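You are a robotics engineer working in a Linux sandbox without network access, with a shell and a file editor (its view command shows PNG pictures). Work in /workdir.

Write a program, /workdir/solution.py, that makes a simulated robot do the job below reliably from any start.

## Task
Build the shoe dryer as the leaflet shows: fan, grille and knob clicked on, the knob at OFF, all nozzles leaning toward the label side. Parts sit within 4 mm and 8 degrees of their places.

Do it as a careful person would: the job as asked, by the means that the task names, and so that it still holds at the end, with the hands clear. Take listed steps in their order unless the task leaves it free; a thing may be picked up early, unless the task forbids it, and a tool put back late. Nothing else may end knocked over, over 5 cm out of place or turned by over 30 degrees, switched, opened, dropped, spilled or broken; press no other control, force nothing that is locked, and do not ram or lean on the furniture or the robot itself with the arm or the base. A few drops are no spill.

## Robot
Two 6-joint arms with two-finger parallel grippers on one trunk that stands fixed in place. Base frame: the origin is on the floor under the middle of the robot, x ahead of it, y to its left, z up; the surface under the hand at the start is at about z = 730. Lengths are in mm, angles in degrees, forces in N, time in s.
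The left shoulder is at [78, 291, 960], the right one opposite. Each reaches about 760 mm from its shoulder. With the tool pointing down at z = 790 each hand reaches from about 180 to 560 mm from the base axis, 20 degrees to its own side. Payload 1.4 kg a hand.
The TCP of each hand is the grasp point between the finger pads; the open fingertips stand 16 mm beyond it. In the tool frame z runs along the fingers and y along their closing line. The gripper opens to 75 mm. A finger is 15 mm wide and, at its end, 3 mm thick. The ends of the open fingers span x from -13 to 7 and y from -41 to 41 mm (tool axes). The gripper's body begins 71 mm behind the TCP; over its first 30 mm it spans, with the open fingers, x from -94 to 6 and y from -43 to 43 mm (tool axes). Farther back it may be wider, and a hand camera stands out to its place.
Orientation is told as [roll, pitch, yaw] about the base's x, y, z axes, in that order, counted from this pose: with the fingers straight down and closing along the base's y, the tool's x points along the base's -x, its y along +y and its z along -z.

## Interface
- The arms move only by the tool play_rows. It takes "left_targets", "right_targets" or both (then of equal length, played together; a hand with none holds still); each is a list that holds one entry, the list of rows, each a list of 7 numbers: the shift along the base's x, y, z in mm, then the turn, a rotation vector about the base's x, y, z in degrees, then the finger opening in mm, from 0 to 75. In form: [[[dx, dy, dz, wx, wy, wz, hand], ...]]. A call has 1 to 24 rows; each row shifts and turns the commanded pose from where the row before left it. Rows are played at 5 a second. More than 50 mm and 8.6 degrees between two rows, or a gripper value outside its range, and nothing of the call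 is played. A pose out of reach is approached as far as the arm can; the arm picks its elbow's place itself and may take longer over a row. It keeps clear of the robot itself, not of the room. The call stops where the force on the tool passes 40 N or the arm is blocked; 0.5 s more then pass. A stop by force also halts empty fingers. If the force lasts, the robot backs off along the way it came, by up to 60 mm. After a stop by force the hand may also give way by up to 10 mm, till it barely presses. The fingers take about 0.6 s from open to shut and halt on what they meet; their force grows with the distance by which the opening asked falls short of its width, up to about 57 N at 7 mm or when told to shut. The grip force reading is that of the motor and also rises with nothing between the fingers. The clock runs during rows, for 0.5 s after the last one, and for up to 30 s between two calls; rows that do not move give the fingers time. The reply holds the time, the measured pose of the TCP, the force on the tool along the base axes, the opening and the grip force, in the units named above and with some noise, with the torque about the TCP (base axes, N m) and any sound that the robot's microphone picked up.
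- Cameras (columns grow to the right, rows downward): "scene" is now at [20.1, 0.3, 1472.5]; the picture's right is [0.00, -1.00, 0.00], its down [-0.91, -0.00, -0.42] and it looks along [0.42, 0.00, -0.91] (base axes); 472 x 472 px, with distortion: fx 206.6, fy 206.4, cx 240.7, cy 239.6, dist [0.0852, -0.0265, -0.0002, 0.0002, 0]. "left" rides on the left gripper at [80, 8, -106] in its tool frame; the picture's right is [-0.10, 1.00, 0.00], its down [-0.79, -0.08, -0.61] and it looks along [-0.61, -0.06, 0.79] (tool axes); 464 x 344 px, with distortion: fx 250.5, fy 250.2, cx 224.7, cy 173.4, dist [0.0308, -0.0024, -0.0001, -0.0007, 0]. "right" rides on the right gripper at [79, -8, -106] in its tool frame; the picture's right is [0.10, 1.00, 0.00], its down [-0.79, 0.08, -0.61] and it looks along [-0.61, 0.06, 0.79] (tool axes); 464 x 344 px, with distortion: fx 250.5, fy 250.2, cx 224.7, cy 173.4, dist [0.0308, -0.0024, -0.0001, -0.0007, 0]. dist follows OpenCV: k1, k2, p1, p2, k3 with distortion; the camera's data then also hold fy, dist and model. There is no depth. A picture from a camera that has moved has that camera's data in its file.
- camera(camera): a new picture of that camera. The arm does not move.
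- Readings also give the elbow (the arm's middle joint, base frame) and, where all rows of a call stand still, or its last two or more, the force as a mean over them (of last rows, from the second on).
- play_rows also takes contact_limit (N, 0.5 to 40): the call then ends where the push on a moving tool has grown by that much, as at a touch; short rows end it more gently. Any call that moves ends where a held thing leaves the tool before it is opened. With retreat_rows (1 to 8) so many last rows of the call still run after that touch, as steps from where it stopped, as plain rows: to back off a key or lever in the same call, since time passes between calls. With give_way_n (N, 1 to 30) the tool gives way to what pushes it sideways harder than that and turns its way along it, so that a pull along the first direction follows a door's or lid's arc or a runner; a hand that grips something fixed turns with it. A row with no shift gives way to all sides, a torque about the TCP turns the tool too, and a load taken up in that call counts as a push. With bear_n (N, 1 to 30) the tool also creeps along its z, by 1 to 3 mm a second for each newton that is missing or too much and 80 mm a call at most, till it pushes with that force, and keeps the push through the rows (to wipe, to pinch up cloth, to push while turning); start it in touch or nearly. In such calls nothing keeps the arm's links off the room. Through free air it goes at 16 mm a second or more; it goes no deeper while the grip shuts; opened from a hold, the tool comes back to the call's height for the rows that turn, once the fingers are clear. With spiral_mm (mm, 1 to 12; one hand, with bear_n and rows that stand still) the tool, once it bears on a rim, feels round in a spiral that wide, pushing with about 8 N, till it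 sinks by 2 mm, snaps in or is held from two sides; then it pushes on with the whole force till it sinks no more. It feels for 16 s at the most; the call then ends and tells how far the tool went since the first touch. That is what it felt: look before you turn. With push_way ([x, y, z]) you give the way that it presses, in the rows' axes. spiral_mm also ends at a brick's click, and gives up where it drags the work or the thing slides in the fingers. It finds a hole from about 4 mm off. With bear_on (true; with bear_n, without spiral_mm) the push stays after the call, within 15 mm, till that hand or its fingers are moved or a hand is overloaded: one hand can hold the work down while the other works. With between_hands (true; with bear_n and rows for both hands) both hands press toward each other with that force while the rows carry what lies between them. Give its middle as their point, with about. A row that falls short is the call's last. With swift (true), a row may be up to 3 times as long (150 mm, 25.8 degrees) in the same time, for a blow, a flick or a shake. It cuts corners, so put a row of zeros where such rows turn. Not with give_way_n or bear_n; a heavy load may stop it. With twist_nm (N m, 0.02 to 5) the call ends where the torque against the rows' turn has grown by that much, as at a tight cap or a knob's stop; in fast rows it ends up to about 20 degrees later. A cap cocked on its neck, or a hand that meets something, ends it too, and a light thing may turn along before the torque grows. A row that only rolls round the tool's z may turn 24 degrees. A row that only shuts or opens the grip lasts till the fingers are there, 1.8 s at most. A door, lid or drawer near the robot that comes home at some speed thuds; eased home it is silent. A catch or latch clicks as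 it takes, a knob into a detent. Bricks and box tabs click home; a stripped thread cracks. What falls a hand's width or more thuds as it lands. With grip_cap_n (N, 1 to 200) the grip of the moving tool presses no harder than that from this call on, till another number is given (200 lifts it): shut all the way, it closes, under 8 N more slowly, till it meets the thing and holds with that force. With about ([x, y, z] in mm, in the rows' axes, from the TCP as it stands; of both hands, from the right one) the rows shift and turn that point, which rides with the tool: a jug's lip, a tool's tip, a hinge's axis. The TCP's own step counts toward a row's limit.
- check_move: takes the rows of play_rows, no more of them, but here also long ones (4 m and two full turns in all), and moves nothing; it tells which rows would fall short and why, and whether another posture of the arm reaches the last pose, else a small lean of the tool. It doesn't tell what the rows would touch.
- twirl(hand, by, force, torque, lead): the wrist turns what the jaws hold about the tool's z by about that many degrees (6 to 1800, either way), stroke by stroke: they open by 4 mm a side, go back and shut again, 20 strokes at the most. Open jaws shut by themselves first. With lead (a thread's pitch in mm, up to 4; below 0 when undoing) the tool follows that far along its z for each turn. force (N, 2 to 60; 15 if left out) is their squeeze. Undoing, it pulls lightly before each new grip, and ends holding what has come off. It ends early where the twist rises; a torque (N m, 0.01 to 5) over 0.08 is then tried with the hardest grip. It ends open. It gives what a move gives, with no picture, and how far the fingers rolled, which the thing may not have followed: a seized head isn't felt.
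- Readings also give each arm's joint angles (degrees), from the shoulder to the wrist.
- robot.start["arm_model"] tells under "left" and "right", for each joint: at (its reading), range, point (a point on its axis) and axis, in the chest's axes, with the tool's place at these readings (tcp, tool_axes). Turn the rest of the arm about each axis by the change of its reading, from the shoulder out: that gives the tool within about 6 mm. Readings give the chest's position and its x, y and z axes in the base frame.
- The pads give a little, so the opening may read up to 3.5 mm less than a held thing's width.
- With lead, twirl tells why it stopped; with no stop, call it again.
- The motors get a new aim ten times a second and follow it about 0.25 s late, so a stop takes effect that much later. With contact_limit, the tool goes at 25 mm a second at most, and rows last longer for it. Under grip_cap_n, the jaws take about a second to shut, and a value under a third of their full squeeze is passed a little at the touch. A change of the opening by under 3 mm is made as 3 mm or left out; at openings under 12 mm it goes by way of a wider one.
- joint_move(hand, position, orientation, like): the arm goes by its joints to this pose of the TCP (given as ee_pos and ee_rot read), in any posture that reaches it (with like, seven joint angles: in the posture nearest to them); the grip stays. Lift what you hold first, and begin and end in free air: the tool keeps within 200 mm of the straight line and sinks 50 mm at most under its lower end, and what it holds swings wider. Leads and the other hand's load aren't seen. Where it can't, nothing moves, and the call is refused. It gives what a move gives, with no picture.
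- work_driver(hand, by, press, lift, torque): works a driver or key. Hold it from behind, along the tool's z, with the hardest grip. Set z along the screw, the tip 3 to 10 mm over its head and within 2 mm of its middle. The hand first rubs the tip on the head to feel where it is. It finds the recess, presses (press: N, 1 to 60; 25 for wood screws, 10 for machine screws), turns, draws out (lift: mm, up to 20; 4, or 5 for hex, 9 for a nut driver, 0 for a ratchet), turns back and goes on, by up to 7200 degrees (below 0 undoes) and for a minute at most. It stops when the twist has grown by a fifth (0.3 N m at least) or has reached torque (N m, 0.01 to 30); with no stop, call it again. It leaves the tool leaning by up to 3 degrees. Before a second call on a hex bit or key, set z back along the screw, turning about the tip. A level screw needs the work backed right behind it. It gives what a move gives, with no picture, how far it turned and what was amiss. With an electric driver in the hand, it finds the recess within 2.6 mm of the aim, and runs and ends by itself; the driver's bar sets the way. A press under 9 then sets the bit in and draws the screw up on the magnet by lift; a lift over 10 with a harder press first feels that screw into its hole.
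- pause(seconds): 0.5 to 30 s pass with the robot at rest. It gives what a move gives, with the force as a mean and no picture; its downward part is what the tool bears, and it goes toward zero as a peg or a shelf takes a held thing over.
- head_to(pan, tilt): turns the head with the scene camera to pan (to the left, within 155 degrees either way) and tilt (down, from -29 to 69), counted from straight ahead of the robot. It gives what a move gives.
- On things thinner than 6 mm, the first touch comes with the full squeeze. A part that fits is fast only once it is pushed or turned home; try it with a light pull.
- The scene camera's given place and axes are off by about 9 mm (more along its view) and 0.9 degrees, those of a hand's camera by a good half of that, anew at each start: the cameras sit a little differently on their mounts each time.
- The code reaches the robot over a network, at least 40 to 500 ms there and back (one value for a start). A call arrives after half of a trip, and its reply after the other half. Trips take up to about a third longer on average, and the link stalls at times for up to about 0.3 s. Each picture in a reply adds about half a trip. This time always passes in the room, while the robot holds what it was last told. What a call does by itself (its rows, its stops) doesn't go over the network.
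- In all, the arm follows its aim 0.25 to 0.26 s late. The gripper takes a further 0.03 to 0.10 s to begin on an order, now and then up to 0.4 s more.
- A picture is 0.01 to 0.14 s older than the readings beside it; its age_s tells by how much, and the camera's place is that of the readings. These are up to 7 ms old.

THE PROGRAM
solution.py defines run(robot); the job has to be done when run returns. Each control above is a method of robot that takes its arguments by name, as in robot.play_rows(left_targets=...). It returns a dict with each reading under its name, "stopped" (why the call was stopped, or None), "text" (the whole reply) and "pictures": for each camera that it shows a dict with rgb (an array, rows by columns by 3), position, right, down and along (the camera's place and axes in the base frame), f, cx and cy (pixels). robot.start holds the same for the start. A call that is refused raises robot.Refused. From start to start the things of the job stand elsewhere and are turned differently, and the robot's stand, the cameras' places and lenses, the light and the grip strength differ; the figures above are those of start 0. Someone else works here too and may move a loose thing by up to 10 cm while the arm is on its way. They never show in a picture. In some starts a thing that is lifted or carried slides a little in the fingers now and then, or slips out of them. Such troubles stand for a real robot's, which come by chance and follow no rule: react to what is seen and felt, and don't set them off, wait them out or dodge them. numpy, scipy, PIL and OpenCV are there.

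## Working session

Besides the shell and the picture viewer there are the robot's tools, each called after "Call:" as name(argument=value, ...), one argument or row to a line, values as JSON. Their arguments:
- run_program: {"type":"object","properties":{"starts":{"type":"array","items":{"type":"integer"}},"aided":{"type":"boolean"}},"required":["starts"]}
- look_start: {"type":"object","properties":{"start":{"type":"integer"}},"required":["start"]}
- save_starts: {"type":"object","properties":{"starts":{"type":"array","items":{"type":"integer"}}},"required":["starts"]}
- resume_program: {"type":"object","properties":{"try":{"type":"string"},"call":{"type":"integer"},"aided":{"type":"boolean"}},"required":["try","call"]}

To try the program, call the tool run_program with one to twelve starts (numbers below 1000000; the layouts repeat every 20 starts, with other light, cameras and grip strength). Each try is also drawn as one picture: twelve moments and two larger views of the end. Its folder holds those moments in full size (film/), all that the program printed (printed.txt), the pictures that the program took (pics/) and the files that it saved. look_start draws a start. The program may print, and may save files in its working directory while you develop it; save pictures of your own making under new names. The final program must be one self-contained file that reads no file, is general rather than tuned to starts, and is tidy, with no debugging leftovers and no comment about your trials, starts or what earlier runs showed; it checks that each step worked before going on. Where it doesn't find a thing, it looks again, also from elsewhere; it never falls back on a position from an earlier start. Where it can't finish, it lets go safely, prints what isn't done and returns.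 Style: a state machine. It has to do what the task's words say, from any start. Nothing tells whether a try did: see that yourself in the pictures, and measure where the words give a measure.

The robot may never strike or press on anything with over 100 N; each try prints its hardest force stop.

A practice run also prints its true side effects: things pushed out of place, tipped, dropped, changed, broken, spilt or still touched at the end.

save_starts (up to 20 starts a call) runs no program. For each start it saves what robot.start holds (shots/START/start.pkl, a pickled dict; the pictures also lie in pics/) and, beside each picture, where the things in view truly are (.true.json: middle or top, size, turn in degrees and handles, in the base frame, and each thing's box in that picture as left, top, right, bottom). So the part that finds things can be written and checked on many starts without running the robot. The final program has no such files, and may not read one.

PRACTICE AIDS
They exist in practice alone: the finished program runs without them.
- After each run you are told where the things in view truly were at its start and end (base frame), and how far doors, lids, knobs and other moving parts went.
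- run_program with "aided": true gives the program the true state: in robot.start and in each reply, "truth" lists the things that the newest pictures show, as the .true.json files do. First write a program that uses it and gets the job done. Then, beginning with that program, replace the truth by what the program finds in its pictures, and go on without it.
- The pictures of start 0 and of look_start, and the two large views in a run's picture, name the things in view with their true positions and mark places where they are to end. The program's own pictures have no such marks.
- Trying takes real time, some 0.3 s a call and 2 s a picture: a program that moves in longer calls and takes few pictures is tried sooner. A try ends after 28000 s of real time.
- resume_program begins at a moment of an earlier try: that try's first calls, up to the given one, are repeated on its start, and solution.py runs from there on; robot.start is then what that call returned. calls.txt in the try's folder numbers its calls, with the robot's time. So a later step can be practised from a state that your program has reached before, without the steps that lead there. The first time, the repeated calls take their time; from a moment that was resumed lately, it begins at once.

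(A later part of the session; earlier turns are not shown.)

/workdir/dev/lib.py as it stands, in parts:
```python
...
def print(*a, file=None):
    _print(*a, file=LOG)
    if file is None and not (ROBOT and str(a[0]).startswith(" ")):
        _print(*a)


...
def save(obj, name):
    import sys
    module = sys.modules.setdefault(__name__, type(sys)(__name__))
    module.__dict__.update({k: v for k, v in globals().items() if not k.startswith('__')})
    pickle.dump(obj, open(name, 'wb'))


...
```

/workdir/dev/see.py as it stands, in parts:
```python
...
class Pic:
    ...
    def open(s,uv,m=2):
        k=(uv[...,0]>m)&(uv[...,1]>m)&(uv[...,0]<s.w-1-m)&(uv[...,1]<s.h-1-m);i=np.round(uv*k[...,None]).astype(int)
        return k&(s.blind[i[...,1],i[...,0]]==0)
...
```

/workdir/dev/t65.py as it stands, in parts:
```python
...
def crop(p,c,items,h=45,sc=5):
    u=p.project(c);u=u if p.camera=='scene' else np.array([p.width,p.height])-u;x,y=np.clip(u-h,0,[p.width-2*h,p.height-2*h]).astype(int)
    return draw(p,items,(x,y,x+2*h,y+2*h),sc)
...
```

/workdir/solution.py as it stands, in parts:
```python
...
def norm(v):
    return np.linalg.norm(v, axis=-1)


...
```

View /workdir/v/s130c.png

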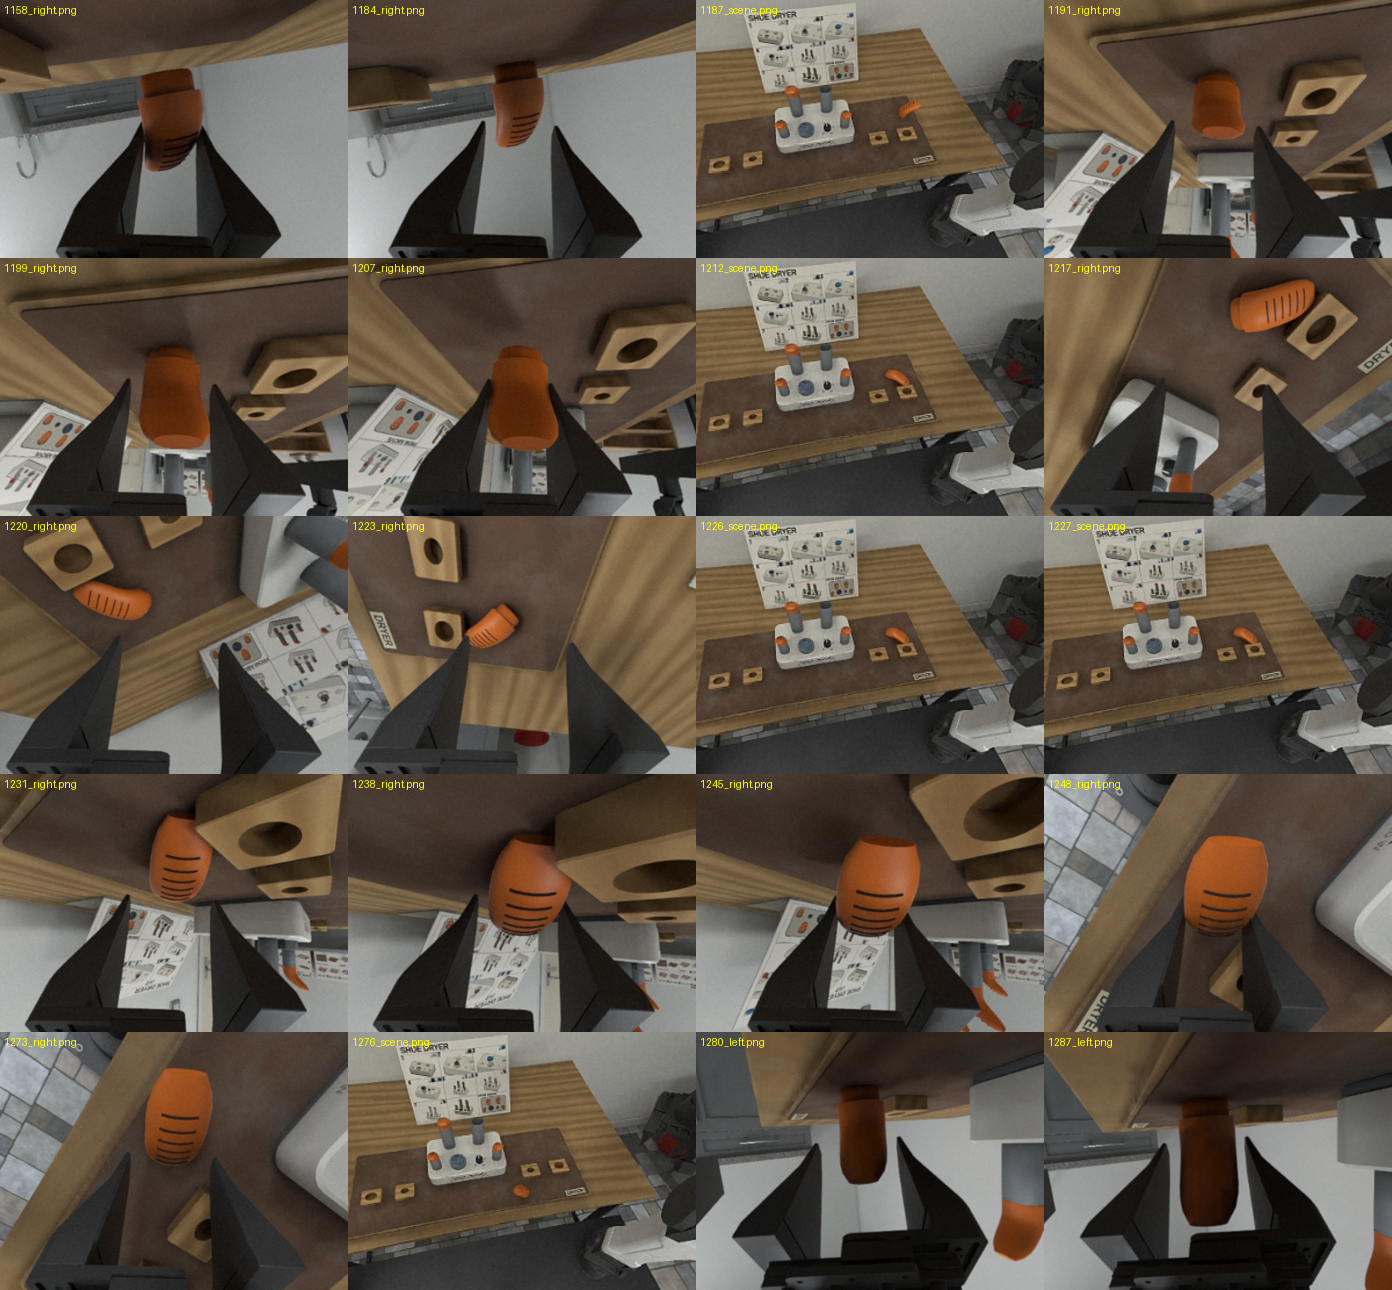

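View /workdir/v/s130a.png

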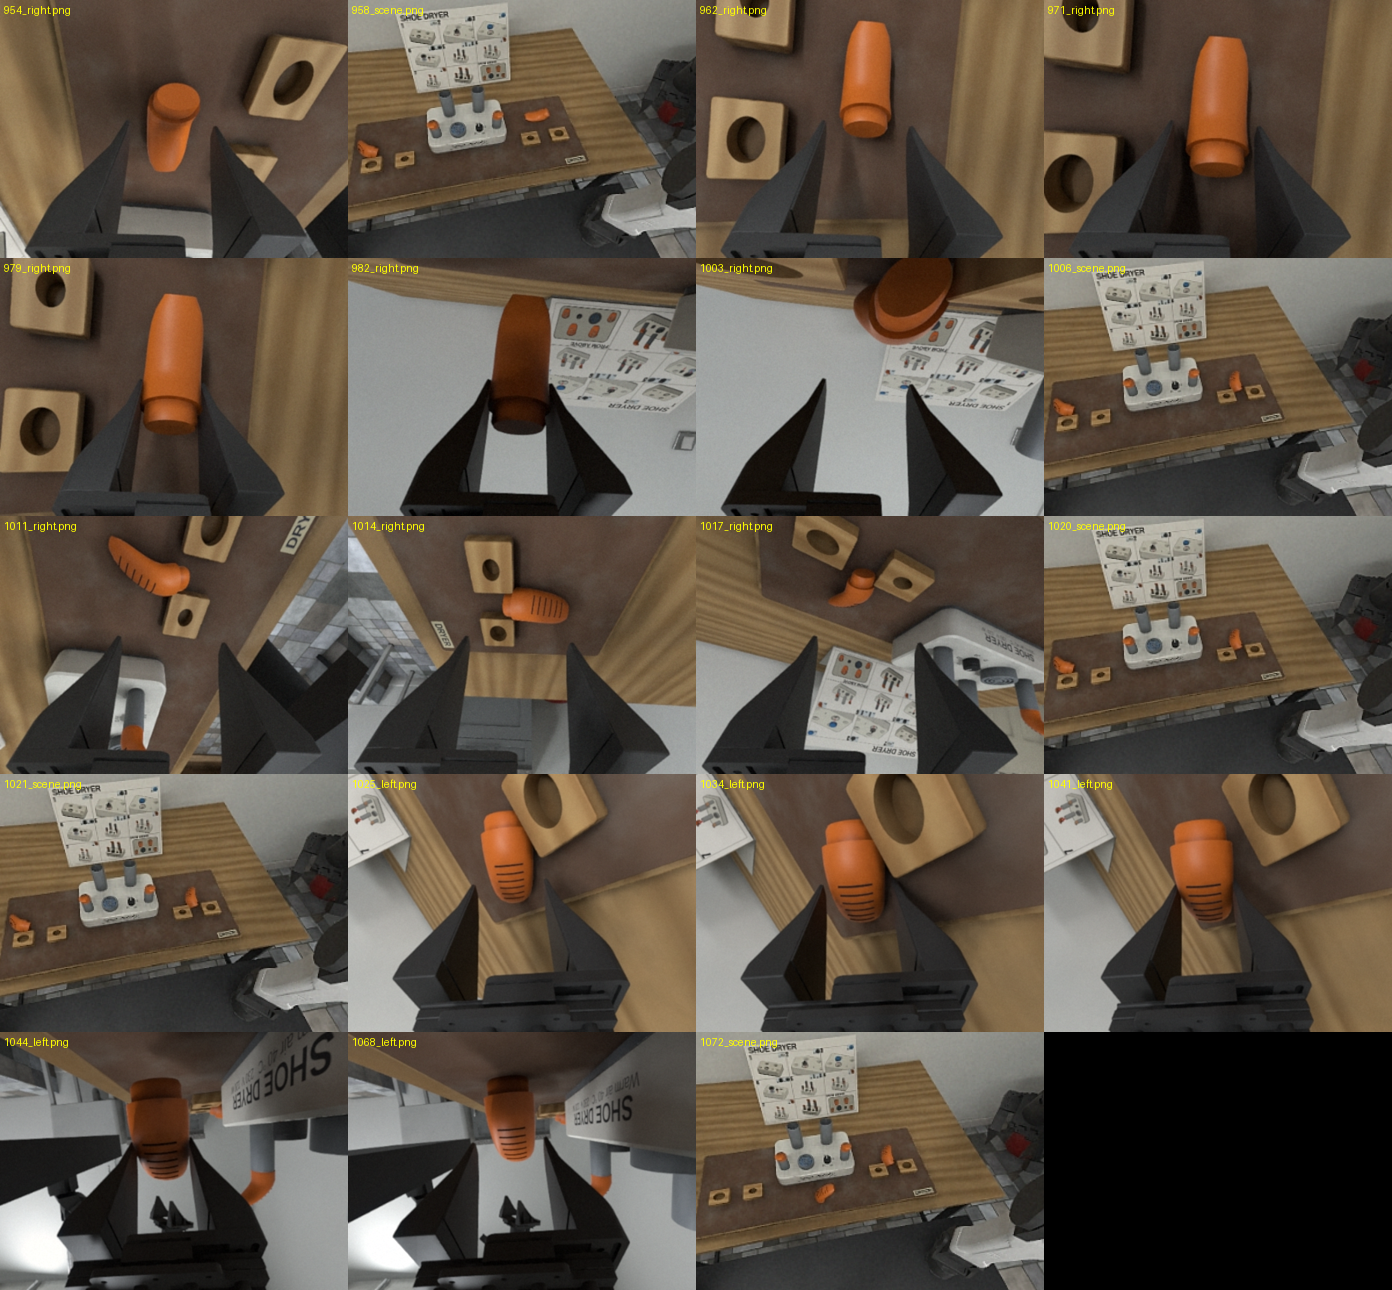

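```bash
cd /workdir && cat > /tmp/m2.py <<'EOF'
import glob, os, sys
import numpy as np
from PIL import Image
# list picture sequences with search episodes (two consecutive scene pictures) to locate the slips
for run in sys.argv[1:]:
    files = sorted(glob.glob(f'runs/{run}/pics/*.png'), key=lambda f: int(os.path.basename(f).split('_')[0]))
    names = [os.path.basename(f)[:-4] for f in files]
    print(run, ' '.join(n.replace('_right', 'R').replace('_left', 'L').replace('_scene', 'S') for n in names if int(n.split('_')[0]) > 860))
EOF
python3 /tmp/m2.py 064_start127 064_start129 064_start130; grep -n "grip_cap\|squeeze\|SQUEEZE" src/*.py | cut -c1-220
```

```text
064_start127 867L 871L 877L 903L 906S 910R 918R 925R 930S 935R 938R 941R 944R 947R 950S 951S 955R 964R 970R 973R 1006R 1009S 1013L 1023L 1030L 1035S 1040L 1043L 1046L 1049S 1050S 1055L 1058L 1061L 1064L 1067L 1070L 1073L 1076L 1081R 1084R 1087R 1090S 1091S 1095R 1104R 1112R 1115R 1122R 1125R 1128R 1130R 1134R 1159R 1162S 1166L 1174L 1181L 1184L 1215L 1218S 1222L 1232L 1239L 1242L 1251L 1257L 1259L 1284L 1294S 1298L 1304R
064_start129 867L 870L 893L 896S 900R 908R 915R 918R 924R 948R 952S 956R 966R 972R 975R 981R 983R 1007R 1011S 1015L 1022L 1029L 1034S 1039L 1042L 1045L 1048S 1049S 1053L 1060L 1067L 1070L 1095L 1098S 1102R 1112R 1120R 1123R 1132R 1135R 1158R 1167S 1171L 1178L 1185L 1188L 1191L 1197L 1199L 1223L 1233S 1237L 1243R
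064_start130 870R 873S 877L 885L 892L 897S 902L 905L 908L 911L 914S 915S 919R 926R 933R 936R 954R 958S 962R 971R 979R 982R 1003R 1006S 1011R 1014R 1017R 1020S 1021S 1025L 1034L 1041L 1044L 1068L 1072S 1076R 1083R 1090R 1093R 1100R 1126R 1134S 1138R 1148R 1155R 1158R 1184R 1187S 1191R 1199R 1207R 1212S 1217R 1220R 1223R 1226S 1227S 1231R 1238R 1245R 1248R 1273R 1276S 1280L 1287L 1294L 1297L 1302L 1305L 1311L 1316L 1344L 1353S 1357L 1363R
src/f_parts.py:7:FULL_SQUEEZE = 200.0
src/f_parts.py:11:class Grips(collections.namedtuple("Grips", "tools widths gaps squeezes costs")):
src/f_parts.py:26:    return [(pose(rz(turn) @ ry(-lean) @ TOOL_DOWN, centre) @ pose(p=-np.array(pad)), width, PICK_GAP, FULL_SQUEEZE,
src/f_parts.py:46:    def __init__(self, name, mesh, stacks, twins, waists, grips, squeeze=FULL_SQUEEZE, marked=False, topples=()):
src/f_parts.py:47:        self.name, self.colour, self.meshes, self.squeeze, self.waists = name, mesh.colour, [mesh], squeeze, np.array(waists)
src/f_parts.py:73:        return grips._replace(squeezes=np.minimum(grips.squeezes, self.squeeze))
src/f_parts.py:99:                      np.where(wedge > 0.1, 20, FULL_SQUEEZE), 2.5 + 14 * wedge + 35 * askew / half + tilt / 25)
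src/f_parts.py:198:              grip_family((0, 0, 13.5), (0.5, 0, 11), 44.8, [0], LEANS), squeeze=8)
src/f_parts.py:278:        return Grips(inv(self.T)[None], [self.width], [self.gap], [FULL_SQUEEZE], [0])
src/j_plan.py:5:Leg = collections.namedtuple("Leg", "side grip width gap squeeze source target final cost")
src/j_plan.py:36:        self.grips, self.widths, self.gaps, self.squeezes, self.grip_costs = grips
src/j_plan.py:168:                return Leg(list(SIDE)[arm], self.grips[grip], self.widths[grip], self.gaps[grip], self.squeezes[grip],
src/k_hands.py:33:        arm.set_opening(leg.width + leg.gap, grip_cap_n=float(leg.squeeze))
src/k_hands.py:139:        arm.set_opening(0, rows=4, grip_cap_n=1.5)
```

```bash
cd /workdir && cat > /tmp/m3.py <<'EOF'
from PIL import Image, ImageDraw
items = [('064_start127', ['918_right','925_right','930_scene','938_right']),
         ('064_start127', ['1023_left','1030_left','1035_scene','1043_left']),
         ('064_start129', ['1022_left','1029_left','1034_scene','1042_left']),
         ('064_start130', ['885_left','892_left','897_scene','905_left'])]
W, H = 348, 258
im = Image.new('RGB', (W * 4, H * len(items)))
for r, (run, names) in enumerate(items):
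    for c, n in enumerate(names):
        p = Image.open(f'runs/{run}/pics/{n}.png').convert('RGB')
        if 'scene' in n: p = p.crop((100, 130, 400, 352))
        p = p.resize((W, H)); ImageDraw.Draw(p).text((4, 4), run[-3:] + ' ' + n, fill=(255, 255, 0))
        im.paste(p, (W * c, H * r))
im.save('v/slips.png')
EOF
python3 /tmp/m3.py; sed -n 60,125p src/f_parts.py | cut -c1-200; sed -n 18,40p src/k_hands.py
```

```text
        if marked:
            grips, self.twins = [(twin @ tool, *rest) for twin in twins for tool, *rest in grips], twins[:1]
        self.grips = self.usable(Grips(*map(np.array, zip(*grips))))

    def distance(self, points):
        return np.min([hull.distance(points) for hull in self.hulls], 0)

    def usable(self, grips):
        """The grips in which the part is clear of the open gripper, and touches only the pads of the closed one."""
        for share, margin in ((1, 1.5), (0, -2.5)):
            spheres = gripper_spheres(grips.widths + share * grips.gaps)
            gaps = [(self.distance(move(T, s[:, :3])) - s[:, 3]).min() for T, s in zip(grips.tools, spheres)]
            grips = grips.only(np.array(gaps) > margin)
        return grips._replace(squeezes=np.minimum(grips.squeezes, self.squeeze))

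    def grips_at(self, T):
        """The usual grips; for a lying part also those across its waists with level fingers."""
        if abs(T[2, 2]) > 0.85 or len(self.twins) >= len(SPINS):
            return self.grips
        turn = heading(T[2, :2])
        turns = [turn, turn + 180] if len(self.twins) == 1 else [turn]
        level = [grip for y, z, a, b, tilt in self.waists if tilt < 20
                 for grip in grip_family((0, y, z), (-1, 0, 8), 2 * norm(rz(turn)[:2, 1] * (a, b)), turns, range(-120, 121, 10), 2.0)]
        return self.grips.joined(self.usable(Grips(*map(np.array, zip(*level)))))

    def spare_grips(self, count=90000):
        """Grips across the waists from all ways, with the fingers barely open, down to a hold by their very tips.

        An oval gripped askew wants to turn, and one that bulges beyond the fingertips wants to pop out.
        """
        rng = np.random.default_rng(0)
        y, z, a, b, tilt = rng.choice(self.waists, count).T
        ways, depths = unit(rng.normal(size=(count, 3))), rng.uniform(7, 16 + b / 4)
        closing = unit(np.cross(ways, UP)) * rng.choice([-1, 1], (count, 1))
        tools = pose(np.stack([np.cross(closing, ways), closing, ways], -1), -ways * depths[:, None])
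        half = norm(closing[:, :2] * np.c_[a, b])
        askew = (a * a - b * b) * abs(closing[:, 0] * closing[:, 1]) / half
        wedge = sum(np.maximum(depths + 2.5 + way * askew - 16, 0) for way in (1, -1)) * half ** 3 / (a * b) ** 2
        grips = Grips(rng.choice(self.twins, count) @ pose(rx(tilt), np.c_[0 * y, y, z]) @ tools, 2 * half, np.full(count, NARROW_GAP),
                      np.where(wedge > 0.1, 20, FULL_SQUEEZE), 2.5 + 14 * wedge + 35 * askew / half + tilt / 25)
        return grips.only((wedge < 0.85) & (askew < 0.3 * half))

    def _rests(self):
        """Poses in which the part stays put on level ground at z = 0, with its mass over the origin."""
        verts = self.verts - self.mass_centre
        faces, downs = ConvexHull(verts).equations, [-UP]
        for face in faces[np.argsort(-faces[:, 3])]:
            lowest = (faces[faces[:, :3] @ face[:3] > 0.94, 3] < face[3] + 0.01).all()
            nudged = (turn_onto(UP, face[:3]) @ SPINS[:, :3, :3] @ ry(8))[..., 2]
            steady = lowest and (nudged @ verts.T).max(1).min() > -face[3] - 0.7
            if steady and (self.twins[:, :3, :3] @ face[:3] @ np.transpose(downs)).max() < 0.85:
                downs.append(unit(face[:3] * (abs(face[:3]) > 0.09)))
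        turns = np.array([turn_onto(down, -UP) for down in downs])
        rests = pose(turns, -turns @ self.mass_centre)
        return shifted(rests, -move(rests, self.verts)[..., 2].min(1)[:, None] * UP)

    def rests_like(self, up):
        """The rests and then the tipped poses; those of a round part rolled so that a given side of it is up.

        A round part that is far from upright gets a pose that is tipped so little that it falls flat.
        """
        if len(self.alike) < len(SPINS):
            return np.array([*self.rests, *self.tipped])
        rests = np.array([*self.rests, *([self._tipped(ry(40))] if up[2] < 0.6 else []), *(self.tipped if up[2] < -0.6 else [])])
        return rests @ pose(rz(heading(rests[:, 2]) - heading(up)))


    def _sight(self, arm, part, *doubt):
        picture, axis = self.eyes.shoot(arm.side), part.T[:3, 2]
        self.eyes.learn(picture)
        if self.eyes.refit(picture, part, *doubt) is False:
            self.world.refuted.append((part.kind, part.T))
            part.lose()
            raise Setback(f"the {part.kind.name} is not where it was")
        if part.T[:3, 2] @ axis < 0:
            raise Setback(f"the {part.kind.name} lies the other way round")
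        return picture

    def pick(self, part, leg):
        arm = self.arms[leg.side]
        part.T = leg.source
        arm.set_opening(leg.width + leg.gap, grip_cap_n=float(leg.squeeze))
        arm.travel(part.T @ leg.grip @ BACK_OFF)
        tilt = 5 if part.kind.nearest_rest(part.T)[1] > 3 else 1.5
        spin = 10 if part.kind in (SHORT_TUBE, LONG_TUBE) else 4
        self.eyes.miss_parts(self._sight(arm, part, 3, 3, 1.2, tilt, tilt, spin))
        if part.T is None or any(other.T is None and other.last_seen is not None for other in self.world.parts):
            raise Setback("something has been moved")
        grip = part.kind.spun_like(part.T, leg.source, True) @ leg.grip
```

View /workdir/v/slips.png

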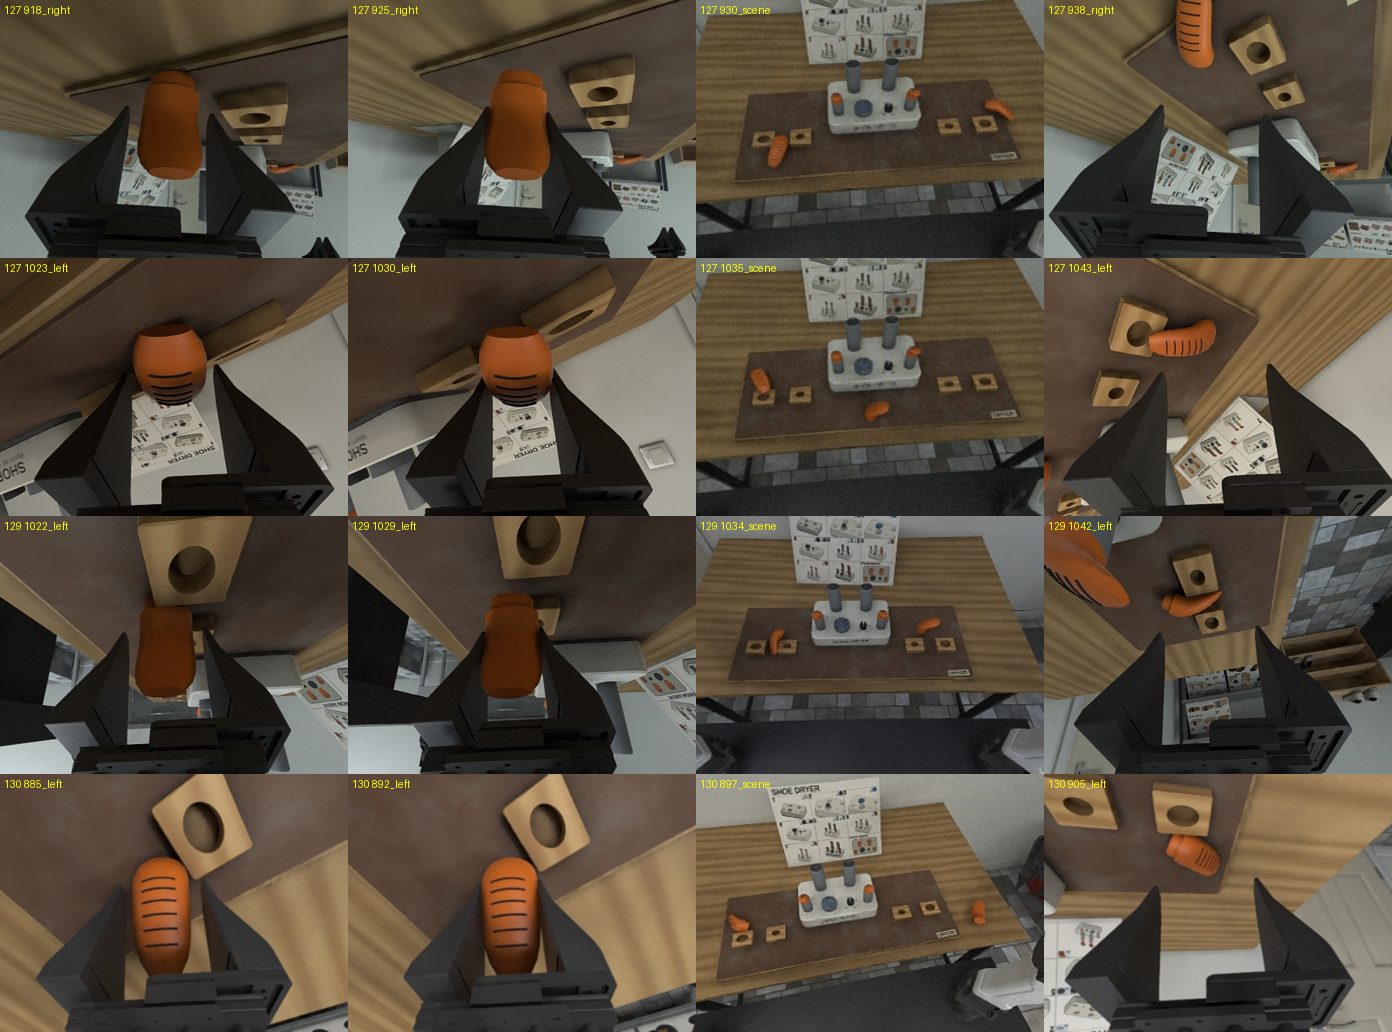

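Call:
run_program(
  starts=[131,132,133,134,135,136],
)

```text
start 131: the program ran to its end; ended at 1502 s after 1074 calls; force stops 0; side effects: none; picture: runs/065_start131/film.png
truly, at the start (base frame, mm): white dryer base middle [485.0, -80.0, 775.0], turned -90.0 degrees; blue air filter middle [290.0, -41.0, 747.0], turned 175.0 degrees; short air tube middle [511.0, 158.0, 777.0], turned 15.0 degrees; small orange nozzle middle [444.0, 215.0, 771.0], turned -12.0 degrees; short air tube middle [606.0, -441.0, 767.0], turned 87.0 degrees; small orange nozzle middle [465.0, -299.0, 751.0], turned 66.0 degrees; long air tube middle [588.0, 167.0, 805.0], turned -92.0 degrees; large orange nozzle middle [409.0, 340.0, 770.0], turned 29.0 degrees; long air tube middle [487.0, -489.0, 805.0], turned -13.0 degrees; large orange nozzle middle [482.0, -375.0, 754.0], turned 98.0 degrees; black fan rotor middle [273.0, 87.0, 754.0], turned -137.0 degrees; grey fan grille middle [330.0, -132.0, 749.0], turned -90.0 degrees; black timer knob middle [330.0, -207.0, 748.0], turned -140.0 degrees; brown work board middle [430.0, -80.0, 744.0], turned -90.0 degrees
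truly, at the end (base frame, mm): white dryer base middle [485.0, -80.0, 775.0], turned -90.0 degrees; blue air filter middle [448.0, -48.0, 807.0], turned 110.0 degrees; short air tube middle [446.0, 28.0, 821.0], turned -91.0 degrees; small orange nozzle middle [436.0, 28.0, 876.0], turned -90.0 degrees; short air tube middle [445.0, -188.0, 821.0], turned 91.0 degrees; small orange nozzle middle [436.0, -189.0, 876.0], turned -90.0 degrees; long air tube middle [531.0, -25.0, 849.0], turned -90.0 degrees; large orange nozzle middle [513.0, -25.0, 940.0], turned -90.0 degrees; long air tube middle [529.0, -135.0, 849.0], turned 90.0 degrees; large orange nozzle middle [512.0, -136.0, 940.0], turned -90.0 degrees; grey fan grille middle [447.0, -48.0, 810.0], turned -71.0 degrees; black timer knob middle [443.0, -124.0, 809.0], turned -90.0 degrees

start 132: the program ran to its end; ended at 1474 s after 1080 calls; force stops 0; side effects: none; picture: runs/065_start132/film.png
truly, at the start (base frame, mm): white dryer base middle [489.0, -85.0, 775.0], turned -92.0 degrees; blue air filter middle [325.0, 175.0, 747.0], turned 53.0 degrees; short air tube middle [562.0, 170.0, 777.0], turned 110.0 degrees; small orange nozzle middle [471.0, 141.0, 771.0], turned 169.0 degrees; small orange nozzle middle [462.0, -332.0, 771.0], turned 27.0 degrees; long air tube middle [595.0, 280.0, 805.0], turned 178.0 degrees; large orange nozzle middle [365.0, 263.0, 780.0], turned 148.0 degrees; long air tube middle [569.0, -477.0, 805.0], turned -163.0 degrees; large orange nozzle middle [436.0, -469.0, 780.0], turned -44.0 degrees; black fan rotor middle [318.0, 60.0, 754.0], turned 126.0 degrees; grey fan grille middle [296.0, -150.0, 749.0], turned -91.0 degrees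; black timer knob middle [262.0, -261.0, 745.0], turned 91.0 degrees; brown work board middle [434.0, -83.0, 744.0], turned -92.0 degrees
truly, at the end (base frame, mm): white dryer base middle [490.0, -84.0, 775.0], turned -92.0 degrees; blue air filter middle [453.0, -51.0, 807.0], turned 33.0 degrees; short air tube middle [453.0, 24.0, 821.0], turned 87.0 degrees; small orange nozzle middle [443.0, 24.0, 876.0], turned -91.0 degrees; short air tube middle [446.0, -191.0, 821.0], turned -91.0 degrees; small orange nozzle middle [436.0, -191.0, 876.0], turned -91.0 degrees; long air tube middle [537.0, -30.0, 849.0], turned 88.0 degrees; large orange nozzle middle [520.0, -30.0, 940.0], turned -92.0 degrees; long air tube middle [533.0, -141.0, 849.0], turned -91.0 degrees; large orange nozzle middle [517.0, -140.0, 940.0], turned -92.0 degrees; grey fan grille middle [452.0, -51.0, 810.0], turned -97.0 degrees; black timer knob middle [446.0, -127.0, 809.0], turned -91.0 degrees

start 133: the program ran to its end; ended at 1590 s after 1174 calls; force stops 0; side effects: none; picture: runs/065_start133/film.png
truly, at the start (base frame, mm): white dryer base middle [535.0, 20.0, 775.0], turned -90.0 degrees; blue air filter middle [322.0, 147.0, 747.0], turned -35.0 degrees; short air tube middle [698.0, 307.0, 746.0], turned 163.0 degrees; small orange nozzle middle [435.0, 250.0, 775.0], turned -90.0 degrees; short air tube middle [633.0, -219.0, 777.0], turned 106.0 degrees; small orange nozzle middle [512.0, -233.0, 771.0], turned 146.0 degrees; long air tube middle [542.0, 399.0, 805.0], turned 77.0 degrees; large orange nozzle middle [484.0, 456.0, 749.0], turned 168.0 degrees; long air tube middle [582.0, -369.0, 805.0], turned -17.0 degrees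; large orange nozzle middle [494.0, -383.0, 780.0], turned 139.0 degrees; black fan rotor middle [524.0, 264.0, 754.0], turned 116.0 degrees; grey fan grille middle [322.0, -14.0, 749.0], turned 17.0 degrees; black timer knob middle [380.0, -160.0, 748.0], turned -28.0 degrees
truly, at the end (base frame, mm): white dryer base middle [535.0, 20.0, 775.0], turned -90.0 degrees; blue air filter middle [498.0, 52.0, 807.0], turned 57.0 degrees; short air tube middle [495.0, 127.0, 821.0], turned -90.0 degrees; small orange nozzle middle [484.0, 127.0, 876.0], turned -90.0 degrees; short air tube middle [494.0, -88.0, 821.0], turned 90.0 degrees; small orange nozzle middle [484.0, -88.0, 876.0], turned -90.0 degrees; long air tube middle [580.0, 74.0, 849.0], turned 90.0 degrees; large orange nozzle middle [563.0, 73.0, 940.0], turned -89.0 degrees; long air tube middle [580.0, -35.0, 849.0], turned -89.0 degrees; large orange nozzle middle [564.0, -36.0, 940.0], turned -89.0 degrees; grey fan grille middle [497.0, 52.0, 810.0], turned 61.0 degrees; black timer knob middle [493.0, -24.0, 809.0], turned -90.0 degrees
PICK: the short tube is not where it was

start 134: the program ran to its end; ended at 1331 s after 1033 calls; force stops 0; side effects: none; picture: runs/065_start134/film.png
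truly, at the start (base frame, mm): white dryer base middle [485.0, -130.0, 775.0], turned -90.0 degrees; blue air filter middle [263.0, -98.0, 745.0], turned -180.0 degrees; short air tube middle [570.0, 246.0, 777.0], turned -1.0 degrees; small orange nozzle middle [455.0, 118.0, 771.0], turned -32.0 degrees; short air tube middle [497.0, -370.0, 777.0], turned 49.0 degrees; small orange nozzle middle [385.0, -360.0, 775.0], turned -90.0 degrees; long air tube middle [539.0, 128.0, 805.0], turned 78.0 degrees; large orange nozzle middle [416.0, 334.0, 744.0], turned -169.0 degrees; long air tube middle [479.0, -536.0, 805.0], turned 3.0 degrees; large orange nozzle middle [466.0, -461.0, 780.0], turned -148.0 degrees; black fan rotor middle [327.0, 192.0, 754.0], turned 115.0 degrees; grey fan grille middle [283.0, -176.0, 749.0], turned -62.0 degrees; black timer knob middle [330.0, -257.0, 748.0], turned -140.0 degrees; brown work board middle [430.0, -130.0, 744.0], turned -90.0 degrees
truly, at the end (base frame, mm): white dryer base middle [485.0, -130.0, 775.0], turned -90.0 degrees; blue air filter middle [448.0, -99.0, 807.0], turned -63.0 degrees; short air tube middle [446.0, -21.0, 821.0], turned -90.0 degrees; small orange nozzle middle [435.0, -20.0, 876.0], turned -91.0 degrees; short air tube middle [446.0, -238.0, 821.0], turned 90.0 degrees; small orange nozzle middle [436.0, -237.0, 876.0], turned -90.0 degrees; long air tube middle [530.0, -74.0, 849.0], turned 90.0 degrees; large orange nozzle middle [513.0, -74.0, 940.0], turned -90.0 degrees; long air tube middle [530.0, -186.0, 849.0], turned 94.0 degrees; large orange nozzle middle [513.0, -186.0, 940.0], turned -89.0 degrees; grey fan grille middle [447.0, -98.0, 810.0], turned -68.0 degrees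; black timer knob middle [443.0, -174.0, 809.0], turned -90.0 degrees

start 135: the program ran to its end; ended at 1691 s after 1020 calls; force stops 0; side effects: none; picture: runs/065_start135/film.png
truly, at the start (base frame, mm): white dryer base middle [435.0, 70.0, 775.0], turned -90.0 degrees; blue air filter middle [209.0, 167.0, 744.0], turned 47.0 degrees; short air tube middle [489.0, 327.0, 777.0], turned 25.0 degrees; small orange nozzle middle [335.0, 300.0, 775.0], turned -90.0 degrees; short air tube middle [570.0, -225.0, 767.0], turned 166.0 degrees; small orange nozzle middle [399.0, -145.0, 771.0], turned 22.0 degrees; long air tube middle [488.0, 455.0, 805.0], turned 77.0 degrees; large orange nozzle middle [281.0, 444.0, 780.0], turned -38.0 degrees; long air tube middle [442.0, -349.0, 805.0], turned 141.0 degrees; large orange nozzle middle [401.0, -240.0, 780.0], turned 17.0 degrees; black fan rotor middle [423.0, 378.0, 754.0], turned -38.0 degrees; grey fan grille middle [240.0, 29.0, 749.0], turned 169.0 degrees; black timer knob middle [269.0, -111.0, 748.0], turned 36.0 degrees; brown work board middle [380.0, 70.0, 744.0], turned -90.0 degrees
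truly, at the end (base frame, mm): white dryer base middle [435.0, 70.0, 775.0], turned -90.0 degrees; blue air filter middle [396.0, 102.0, 807.0], turned -61.0 degrees; short air tube middle [394.0, 178.0, 821.0], turned -91.0 degrees; small orange nozzle middle [385.0, 178.0, 876.0], turned -90.0 degrees; short air tube middle [394.0, -37.0, 821.0], turned -90.0 degrees; small orange nozzle middle [384.0, -37.0, 876.0], turned -90.0 degrees; long air tube middle [481.0, 125.0, 849.0], turned 89.0 degrees; large orange nozzle middle [464.0, 124.0, 940.0], turned -90.0 degrees; long air tube middle [480.0, 14.0, 849.0], turned -91.0 degrees; large orange nozzle middle [463.0, 14.0, 940.0], turned -91.0 degrees; grey fan grille middle [397.0, 102.0, 810.0], turned -163.0 degrees; black timer knob middle [393.0, 26.0, 809.0], turned -89.0 degrees

start 136: the program ran to its end; ended at 1636 s after 1141 calls; force stops 0; side effects: none; picture: runs/065_start136/film.png
truly, at the start (base frame, mm): white dryer base middle [435.0, 20.0, 775.0], turned -90.0 degrees; blue air filter middle [211.0, 257.0, 745.0], turned -43.0 degrees; short air tube middle [473.0, 281.0, 777.0], turned 91.0 degrees; small orange nozzle middle [295.0, 198.0, 771.0], turned -52.0 degrees; short air tube middle [598.0, -298.0, 743.0], turned 94.0 degrees; small orange nozzle middle [426.0, -227.0, 771.0], turned -177.0 degrees; long air tube middle [514.0, 400.0, 805.0], turned 11.0 degrees; large orange nozzle middle [314.0, 313.0, 763.0], turned 153.0 degrees; long air tube middle [465.0, -480.0, 746.0], turned -176.0 degrees; large orange nozzle middle [292.0, -285.0, 757.0], turned -36.0 degrees; black fan rotor middle [399.0, 294.0, 754.0], turned -32.0 degrees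; grey fan grille middle [210.0, -77.0, 747.0], turned 157.0 degrees; black timer knob middle [252.0, -161.0, 748.0], turned 140.0 degrees; brown work board middle [380.0, 20.0, 744.0], turned -90.0 degrees
truly, at the end (base frame, mm): white dryer base middle [435.0, 20.0, 775.0], turned -90.0 degrees; blue air filter middle [398.0, 53.0, 807.0], turned -81.0 degrees; short air tube middle [396.0, 127.0, 821.0], turned 91.0 degrees; small orange nozzle middle [385.0, 127.0, 876.0], turned -90.0 degrees; short air tube middle [395.0, -88.0, 821.0], turned 91.0 degrees; small orange nozzle middle [384.0, -88.0, 876.0], turned -90.0 degrees; long air tube middle [479.0, 74.0, 849.0], turned -89.0 degrees; large orange nozzle middle [462.0, 75.0, 940.0], turned -91.0 degrees; long air tube middle [481.0, -35.0, 849.0], turned 89.0 degrees; large orange nozzle middle [465.0, -34.0, 940.0], turned -91.0 degrees; grey fan grille middle [397.0, 52.0, 810.0], turned 15.0 degrees; black timer knob middle [393.0, -24.0, 809.0], turned -90.0 degrees
```

```bash
cd /workdir && echo "-- file access / debugging:"; grep -nE "open\(|pickle|np\.load|imwrite|imread|\.save\(|truth|LOG|sys\.path|exec\(|eval\(" solution.py | grep -v "set_opening\|MORPH_OPEN" ; echo "-- imports:"; grep -nE "^(import|from) " solution.py; echo "-- prints:"; grep -n "print(" solution.py | cut -c1-170; echo "-- talk of trials:"; grep -niE "trial|earlier run|run 0|start [0-9]|layout|debug|todo|hack" solution.py | cut -c1-170; python3 -m pyflakes solution.py 2>&1 | head; sed -n 1,22p solution.py | cut -c1-170
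```

```text
-- file access / debugging:
-- imports:
7:import collections
8:import contextlib
9:import copy
10:import enum
11:import functools
12:import itertools
14:import cv2
15:import numpy as np
16:from scipy import ndimage
17:from scipy.interpolate import CubicSpline
18:from scipy.optimize import least_squares
19:from scipy.spatial import ConvexHull, Delaunay
20:from scipy.spatial.transform import Rotation
-- prints:
2665:                print(f"{self.state.name}: {setback}")
2670:                print(f"Not done: a {seat.kind.name} is not fitted.")
2672:                print(f"Not done: the {seat.kind.name} has clicked on, but looks askew.")
-- talk of trials:
python3.13: No module named pyflakes
"""Builds the shoe dryer in the order of its leaflet.

Both arms are first calibrated against their own fingers, the dryer base and the work board. Parts
are found by fitting their shapes to the pictures, regripped on the table where no single grip can
bring them home, lined up by sight and pressed in by feel. Lengths are in mm, angles in degrees.
"""
import collections
import contextlib
import copy
import enum
import functools
import itertools

import cv2
import numpy as np
from scipy import ndimage
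from scipy.interpolate import CubicSpline
from scipy.optimize import least_squares
from scipy.spatial import ConvexHull, Delaunay
from scipy.spatial.transform import Rotation

# ---------------------------------------------------------------- rigid geometry
```

```bash
cd /workdir && for d in runs/063_* runs/064_* runs/065_*; do cmp -s solution.py $d/solution.py || echo "differs: $d"; done; ls -d runs/063_* runs/064_* runs/065_* | wc -l
grep -al "Not done" runs/06[345]_*/printed.txt
cat > /tmp/measure.py <<'EOF'
import numpy as np
# start: base x y yaw | filter x y | short tube, small nozzle (x y yaw) x2 | long tube, large nozzle x2 | grille x y | knob x y yaw
D = """117 535 20 -90 497 53 495 129 90 485 129 -90 496 -87 -89 485 -86 -90 579 76 89 562 76 -90 581 -34 91 565 -34 -90 497 52 493 -24 -89
118 485 -80 -90 448 -48 445 27 -91 435 27 -90 446 -188 90 435 -187 -90 530 -24 90 513 -24 -90 529 -136 -89 512 -136 -90 447 -48 443 -124 -90
119 536 -130 -90 498 -98 496 -21 90 485 -20 -91 496 -238 89 487 -238 -90 580 -74 90 563 -73 -91 580 -185 90 563 -186 -90 497 -98 494 -174 -90
120 485 70 -90 447 102 445 179 -91 435 179 -91 445 -39 -90 435 -39 -90 531 125 90 515 125 -90 529 15 -85 512 15 -89 447 102 443 26 -90
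121 437 34 -91 399 68 400 143 89 391 143 -91 396 -72 -91 386 -71 -91 483 89 88 466 90 -91 482 -21 -92 466 -21 -91 400 67 394 -9 -91
122 449 84 73 476 42 520 174 -107 529 171 72 456 -31 -108 466 -35 73 423 149 -108 438 144 72 390 44 73 405 38 74 476 42 502 113 73
123 544 -44 -96 511 -9 516 68 84 506 70 -96 494 -147 84 484 -146 -96 596 6 -96 579 9 -96 583 -104 -95 567 -101 -96 510 -8 498 -83 -95
124 493 -34 -89 455 -3 452 74 90 442 73 -89 454 -143 90 444 -143 -88 537 21 93 520 21 -90 538 -89 90 521 -89 -89 454 -2 451 -78 -89
125 542 -41 -88 503 -11 498 65 -89 488 64 -88 505 -151 -89 494 -152 -88 585 14 -89 568 13 -88 588 -94 91 571 -95 -88 503 -10 502 -86 -89
126 506 70 -94 471 104 474 181 -95 464 182 -94 459 -35 86 448 -35 -94 555 122 -94 538 122 -93 548 13 86 531 13 -93 471 105 462 29 -93
127 536 -71 -90 499 -40 497 36 -90 487 37 -90 496 -180 90 486 -180 -90 581 -15 90 563 -15 -91 581 -127 -90 564 -127 -90 498 -40 495 -116 -92
129 535 20 -90 498 52 496 128 90 486 127 -91 495 -87 -91 485 -87 -90 580 75 -93 564 76 -91 579 -36 90 562 -35 -90 497 52 493 -24 -90
130 485 -30 -90 448 2 446 77 -90 436 77 -91 445 -138 90 436 -138 -90 530 25 -91 513 24 -90 530 -86 -90 513 -87 -90 447 2 443 -74 -91
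148 546 -88 -2 512 -125 437 -123 178 437 -132 -3 653 -131 -2 654 -142 3 494 -41 180 492 -58 -3 602 -45 0 601 -62 -2 513 -124 588 -131 1
131 485 -80 -90 448 -48 446 28 -91 436 28 -90 445 -188 91 436 -189 -90 531 -25 -90 513 -25 -90 529 -135 90 512 -136 -90 447 -48 443 -124 -90
132 490 -84 -92 453 -51 453 24 87 443 24 -91 446 -191 -91 436 -191 -91 537 -30 88 520 -30 -92 533 -141 -91 517 -140 -92 452 -51 446 -127 -91
133 535 20 -90 498 52 495 127 -90 484 127 -90 494 -88 90 484 -88 -90 580 74 90 563 73 -89 580 -35 -89 564 -36 -89 497 52 493 -24 -90
134 485 -130 -90 448 -99 446 -21 -90 435 -20 -91 446 -238 90 436 -237 -90 530 -74 90 513 -74 -90 530 -186 94 513 -186 -89 447 -98 443 -174 -90
135 435 70 -90 396 102 394 178 -91 385 178 -90 394 -37 -90 384 -37 -90 481 125 89 464 124 -90 480 14 -91 463 14 -91 397 102 393 26 -89
136 435 20 -90 398 53 396 127 91 385 127 -90 395 -88 91 384 -88 -90 479 74 -89 462 75 -91 481 -35 89 465 -34 -91 397 52 393 -24 -90"""
seats = dict(well=[(-32,-38)], st=[(108,-40),(-108,-40)], sn=[(108,-50),(-108,-50)], lt=[(55,45),(-55,45)], ln=[(55,28),(-55,28)], knob=[(44,-42)])
order = ['well','st','sn','st','sn','lt','ln','lt','ln','well','knob']
for line in D.splitlines():
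    v = list(map(float, line.split())); s, bx, by, yaw = v[:4]; v = v[4:]
    a = np.radians(yaw); R = np.array([[np.cos(a), np.sin(a)], [-np.sin(a), np.cos(a)]]); dp, da = [], []
    for k in order:
        p = R @ (np.array(v[:2]) - (bx, by)); dp.append(min(np.linalg.norm(p - q) for q in seats[k])); v = v[2:]
        if k != 'well':
            m = 180 if k in ('st', 'lt') else 360
            da.append(abs((v[0] - yaw + m / 2) % m - m / 2)); v = v[1:]
    print(int(s), 'worst mm %.1f' % max(dp), 'worst deg %.0f' % max(da), 'knob deg %.0f' % da[-1])
EOF
python3 /tmp/measure.py
find /workdir -name __pycache__ -type d -prune -exec rm -rf {} +; grep -c DEV solution.py
```

```text
20
117 worst mm 2.2 worst deg 1 knob deg 1
118 worst mm 1.4 worst deg 1 knob deg 0
119 worst mm 2.2 worst deg 1 knob deg 0
120 worst mm 2.0 worst deg 5 knob deg 0
121 worst mm 2.3 worst deg 1 knob deg 0
122 worst mm 2.0 worst deg 1 knob deg 0
123 worst mm 1.9 worst deg 1 knob deg 1
124 worst mm 1.2 worst deg 2 knob deg 0
125 worst mm 2.2 worst deg 1 knob deg 1
126 worst mm 1.4 worst deg 1 knob deg 1
127 worst mm 1.4 worst deg 2 knob deg 2
129 worst mm 1.4 worst deg 3 knob deg 0
130 worst mm 2.0 worst deg 1 knob deg 1
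148 worst mm 2.3 worst deg 5 knob deg 3
131 worst mm 1.4 worst deg 1 knob deg 0
132 worst mm 1.9 worst deg 1 knob deg 1
133 worst mm 2.0 worst deg 1 knob deg 0
134 worst mm 2.0 worst deg 4 knob deg 0
135 worst mm 1.4 worst deg 1 knob deg 1
136 worst mm 2.2 worst deg 1 knob deg 0
0
```

View /workdir/runs/065_start136/film.png

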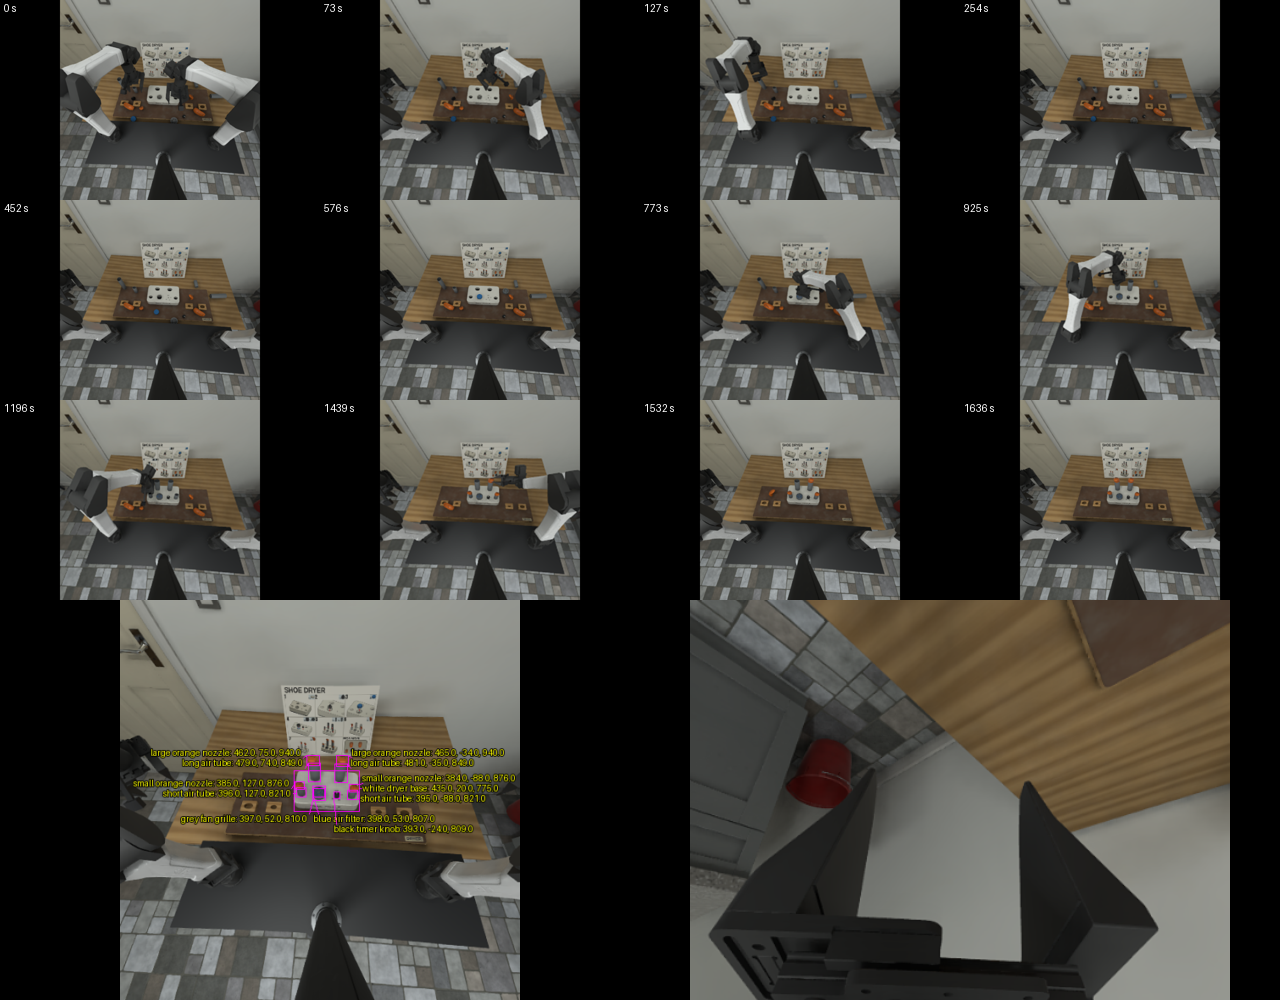

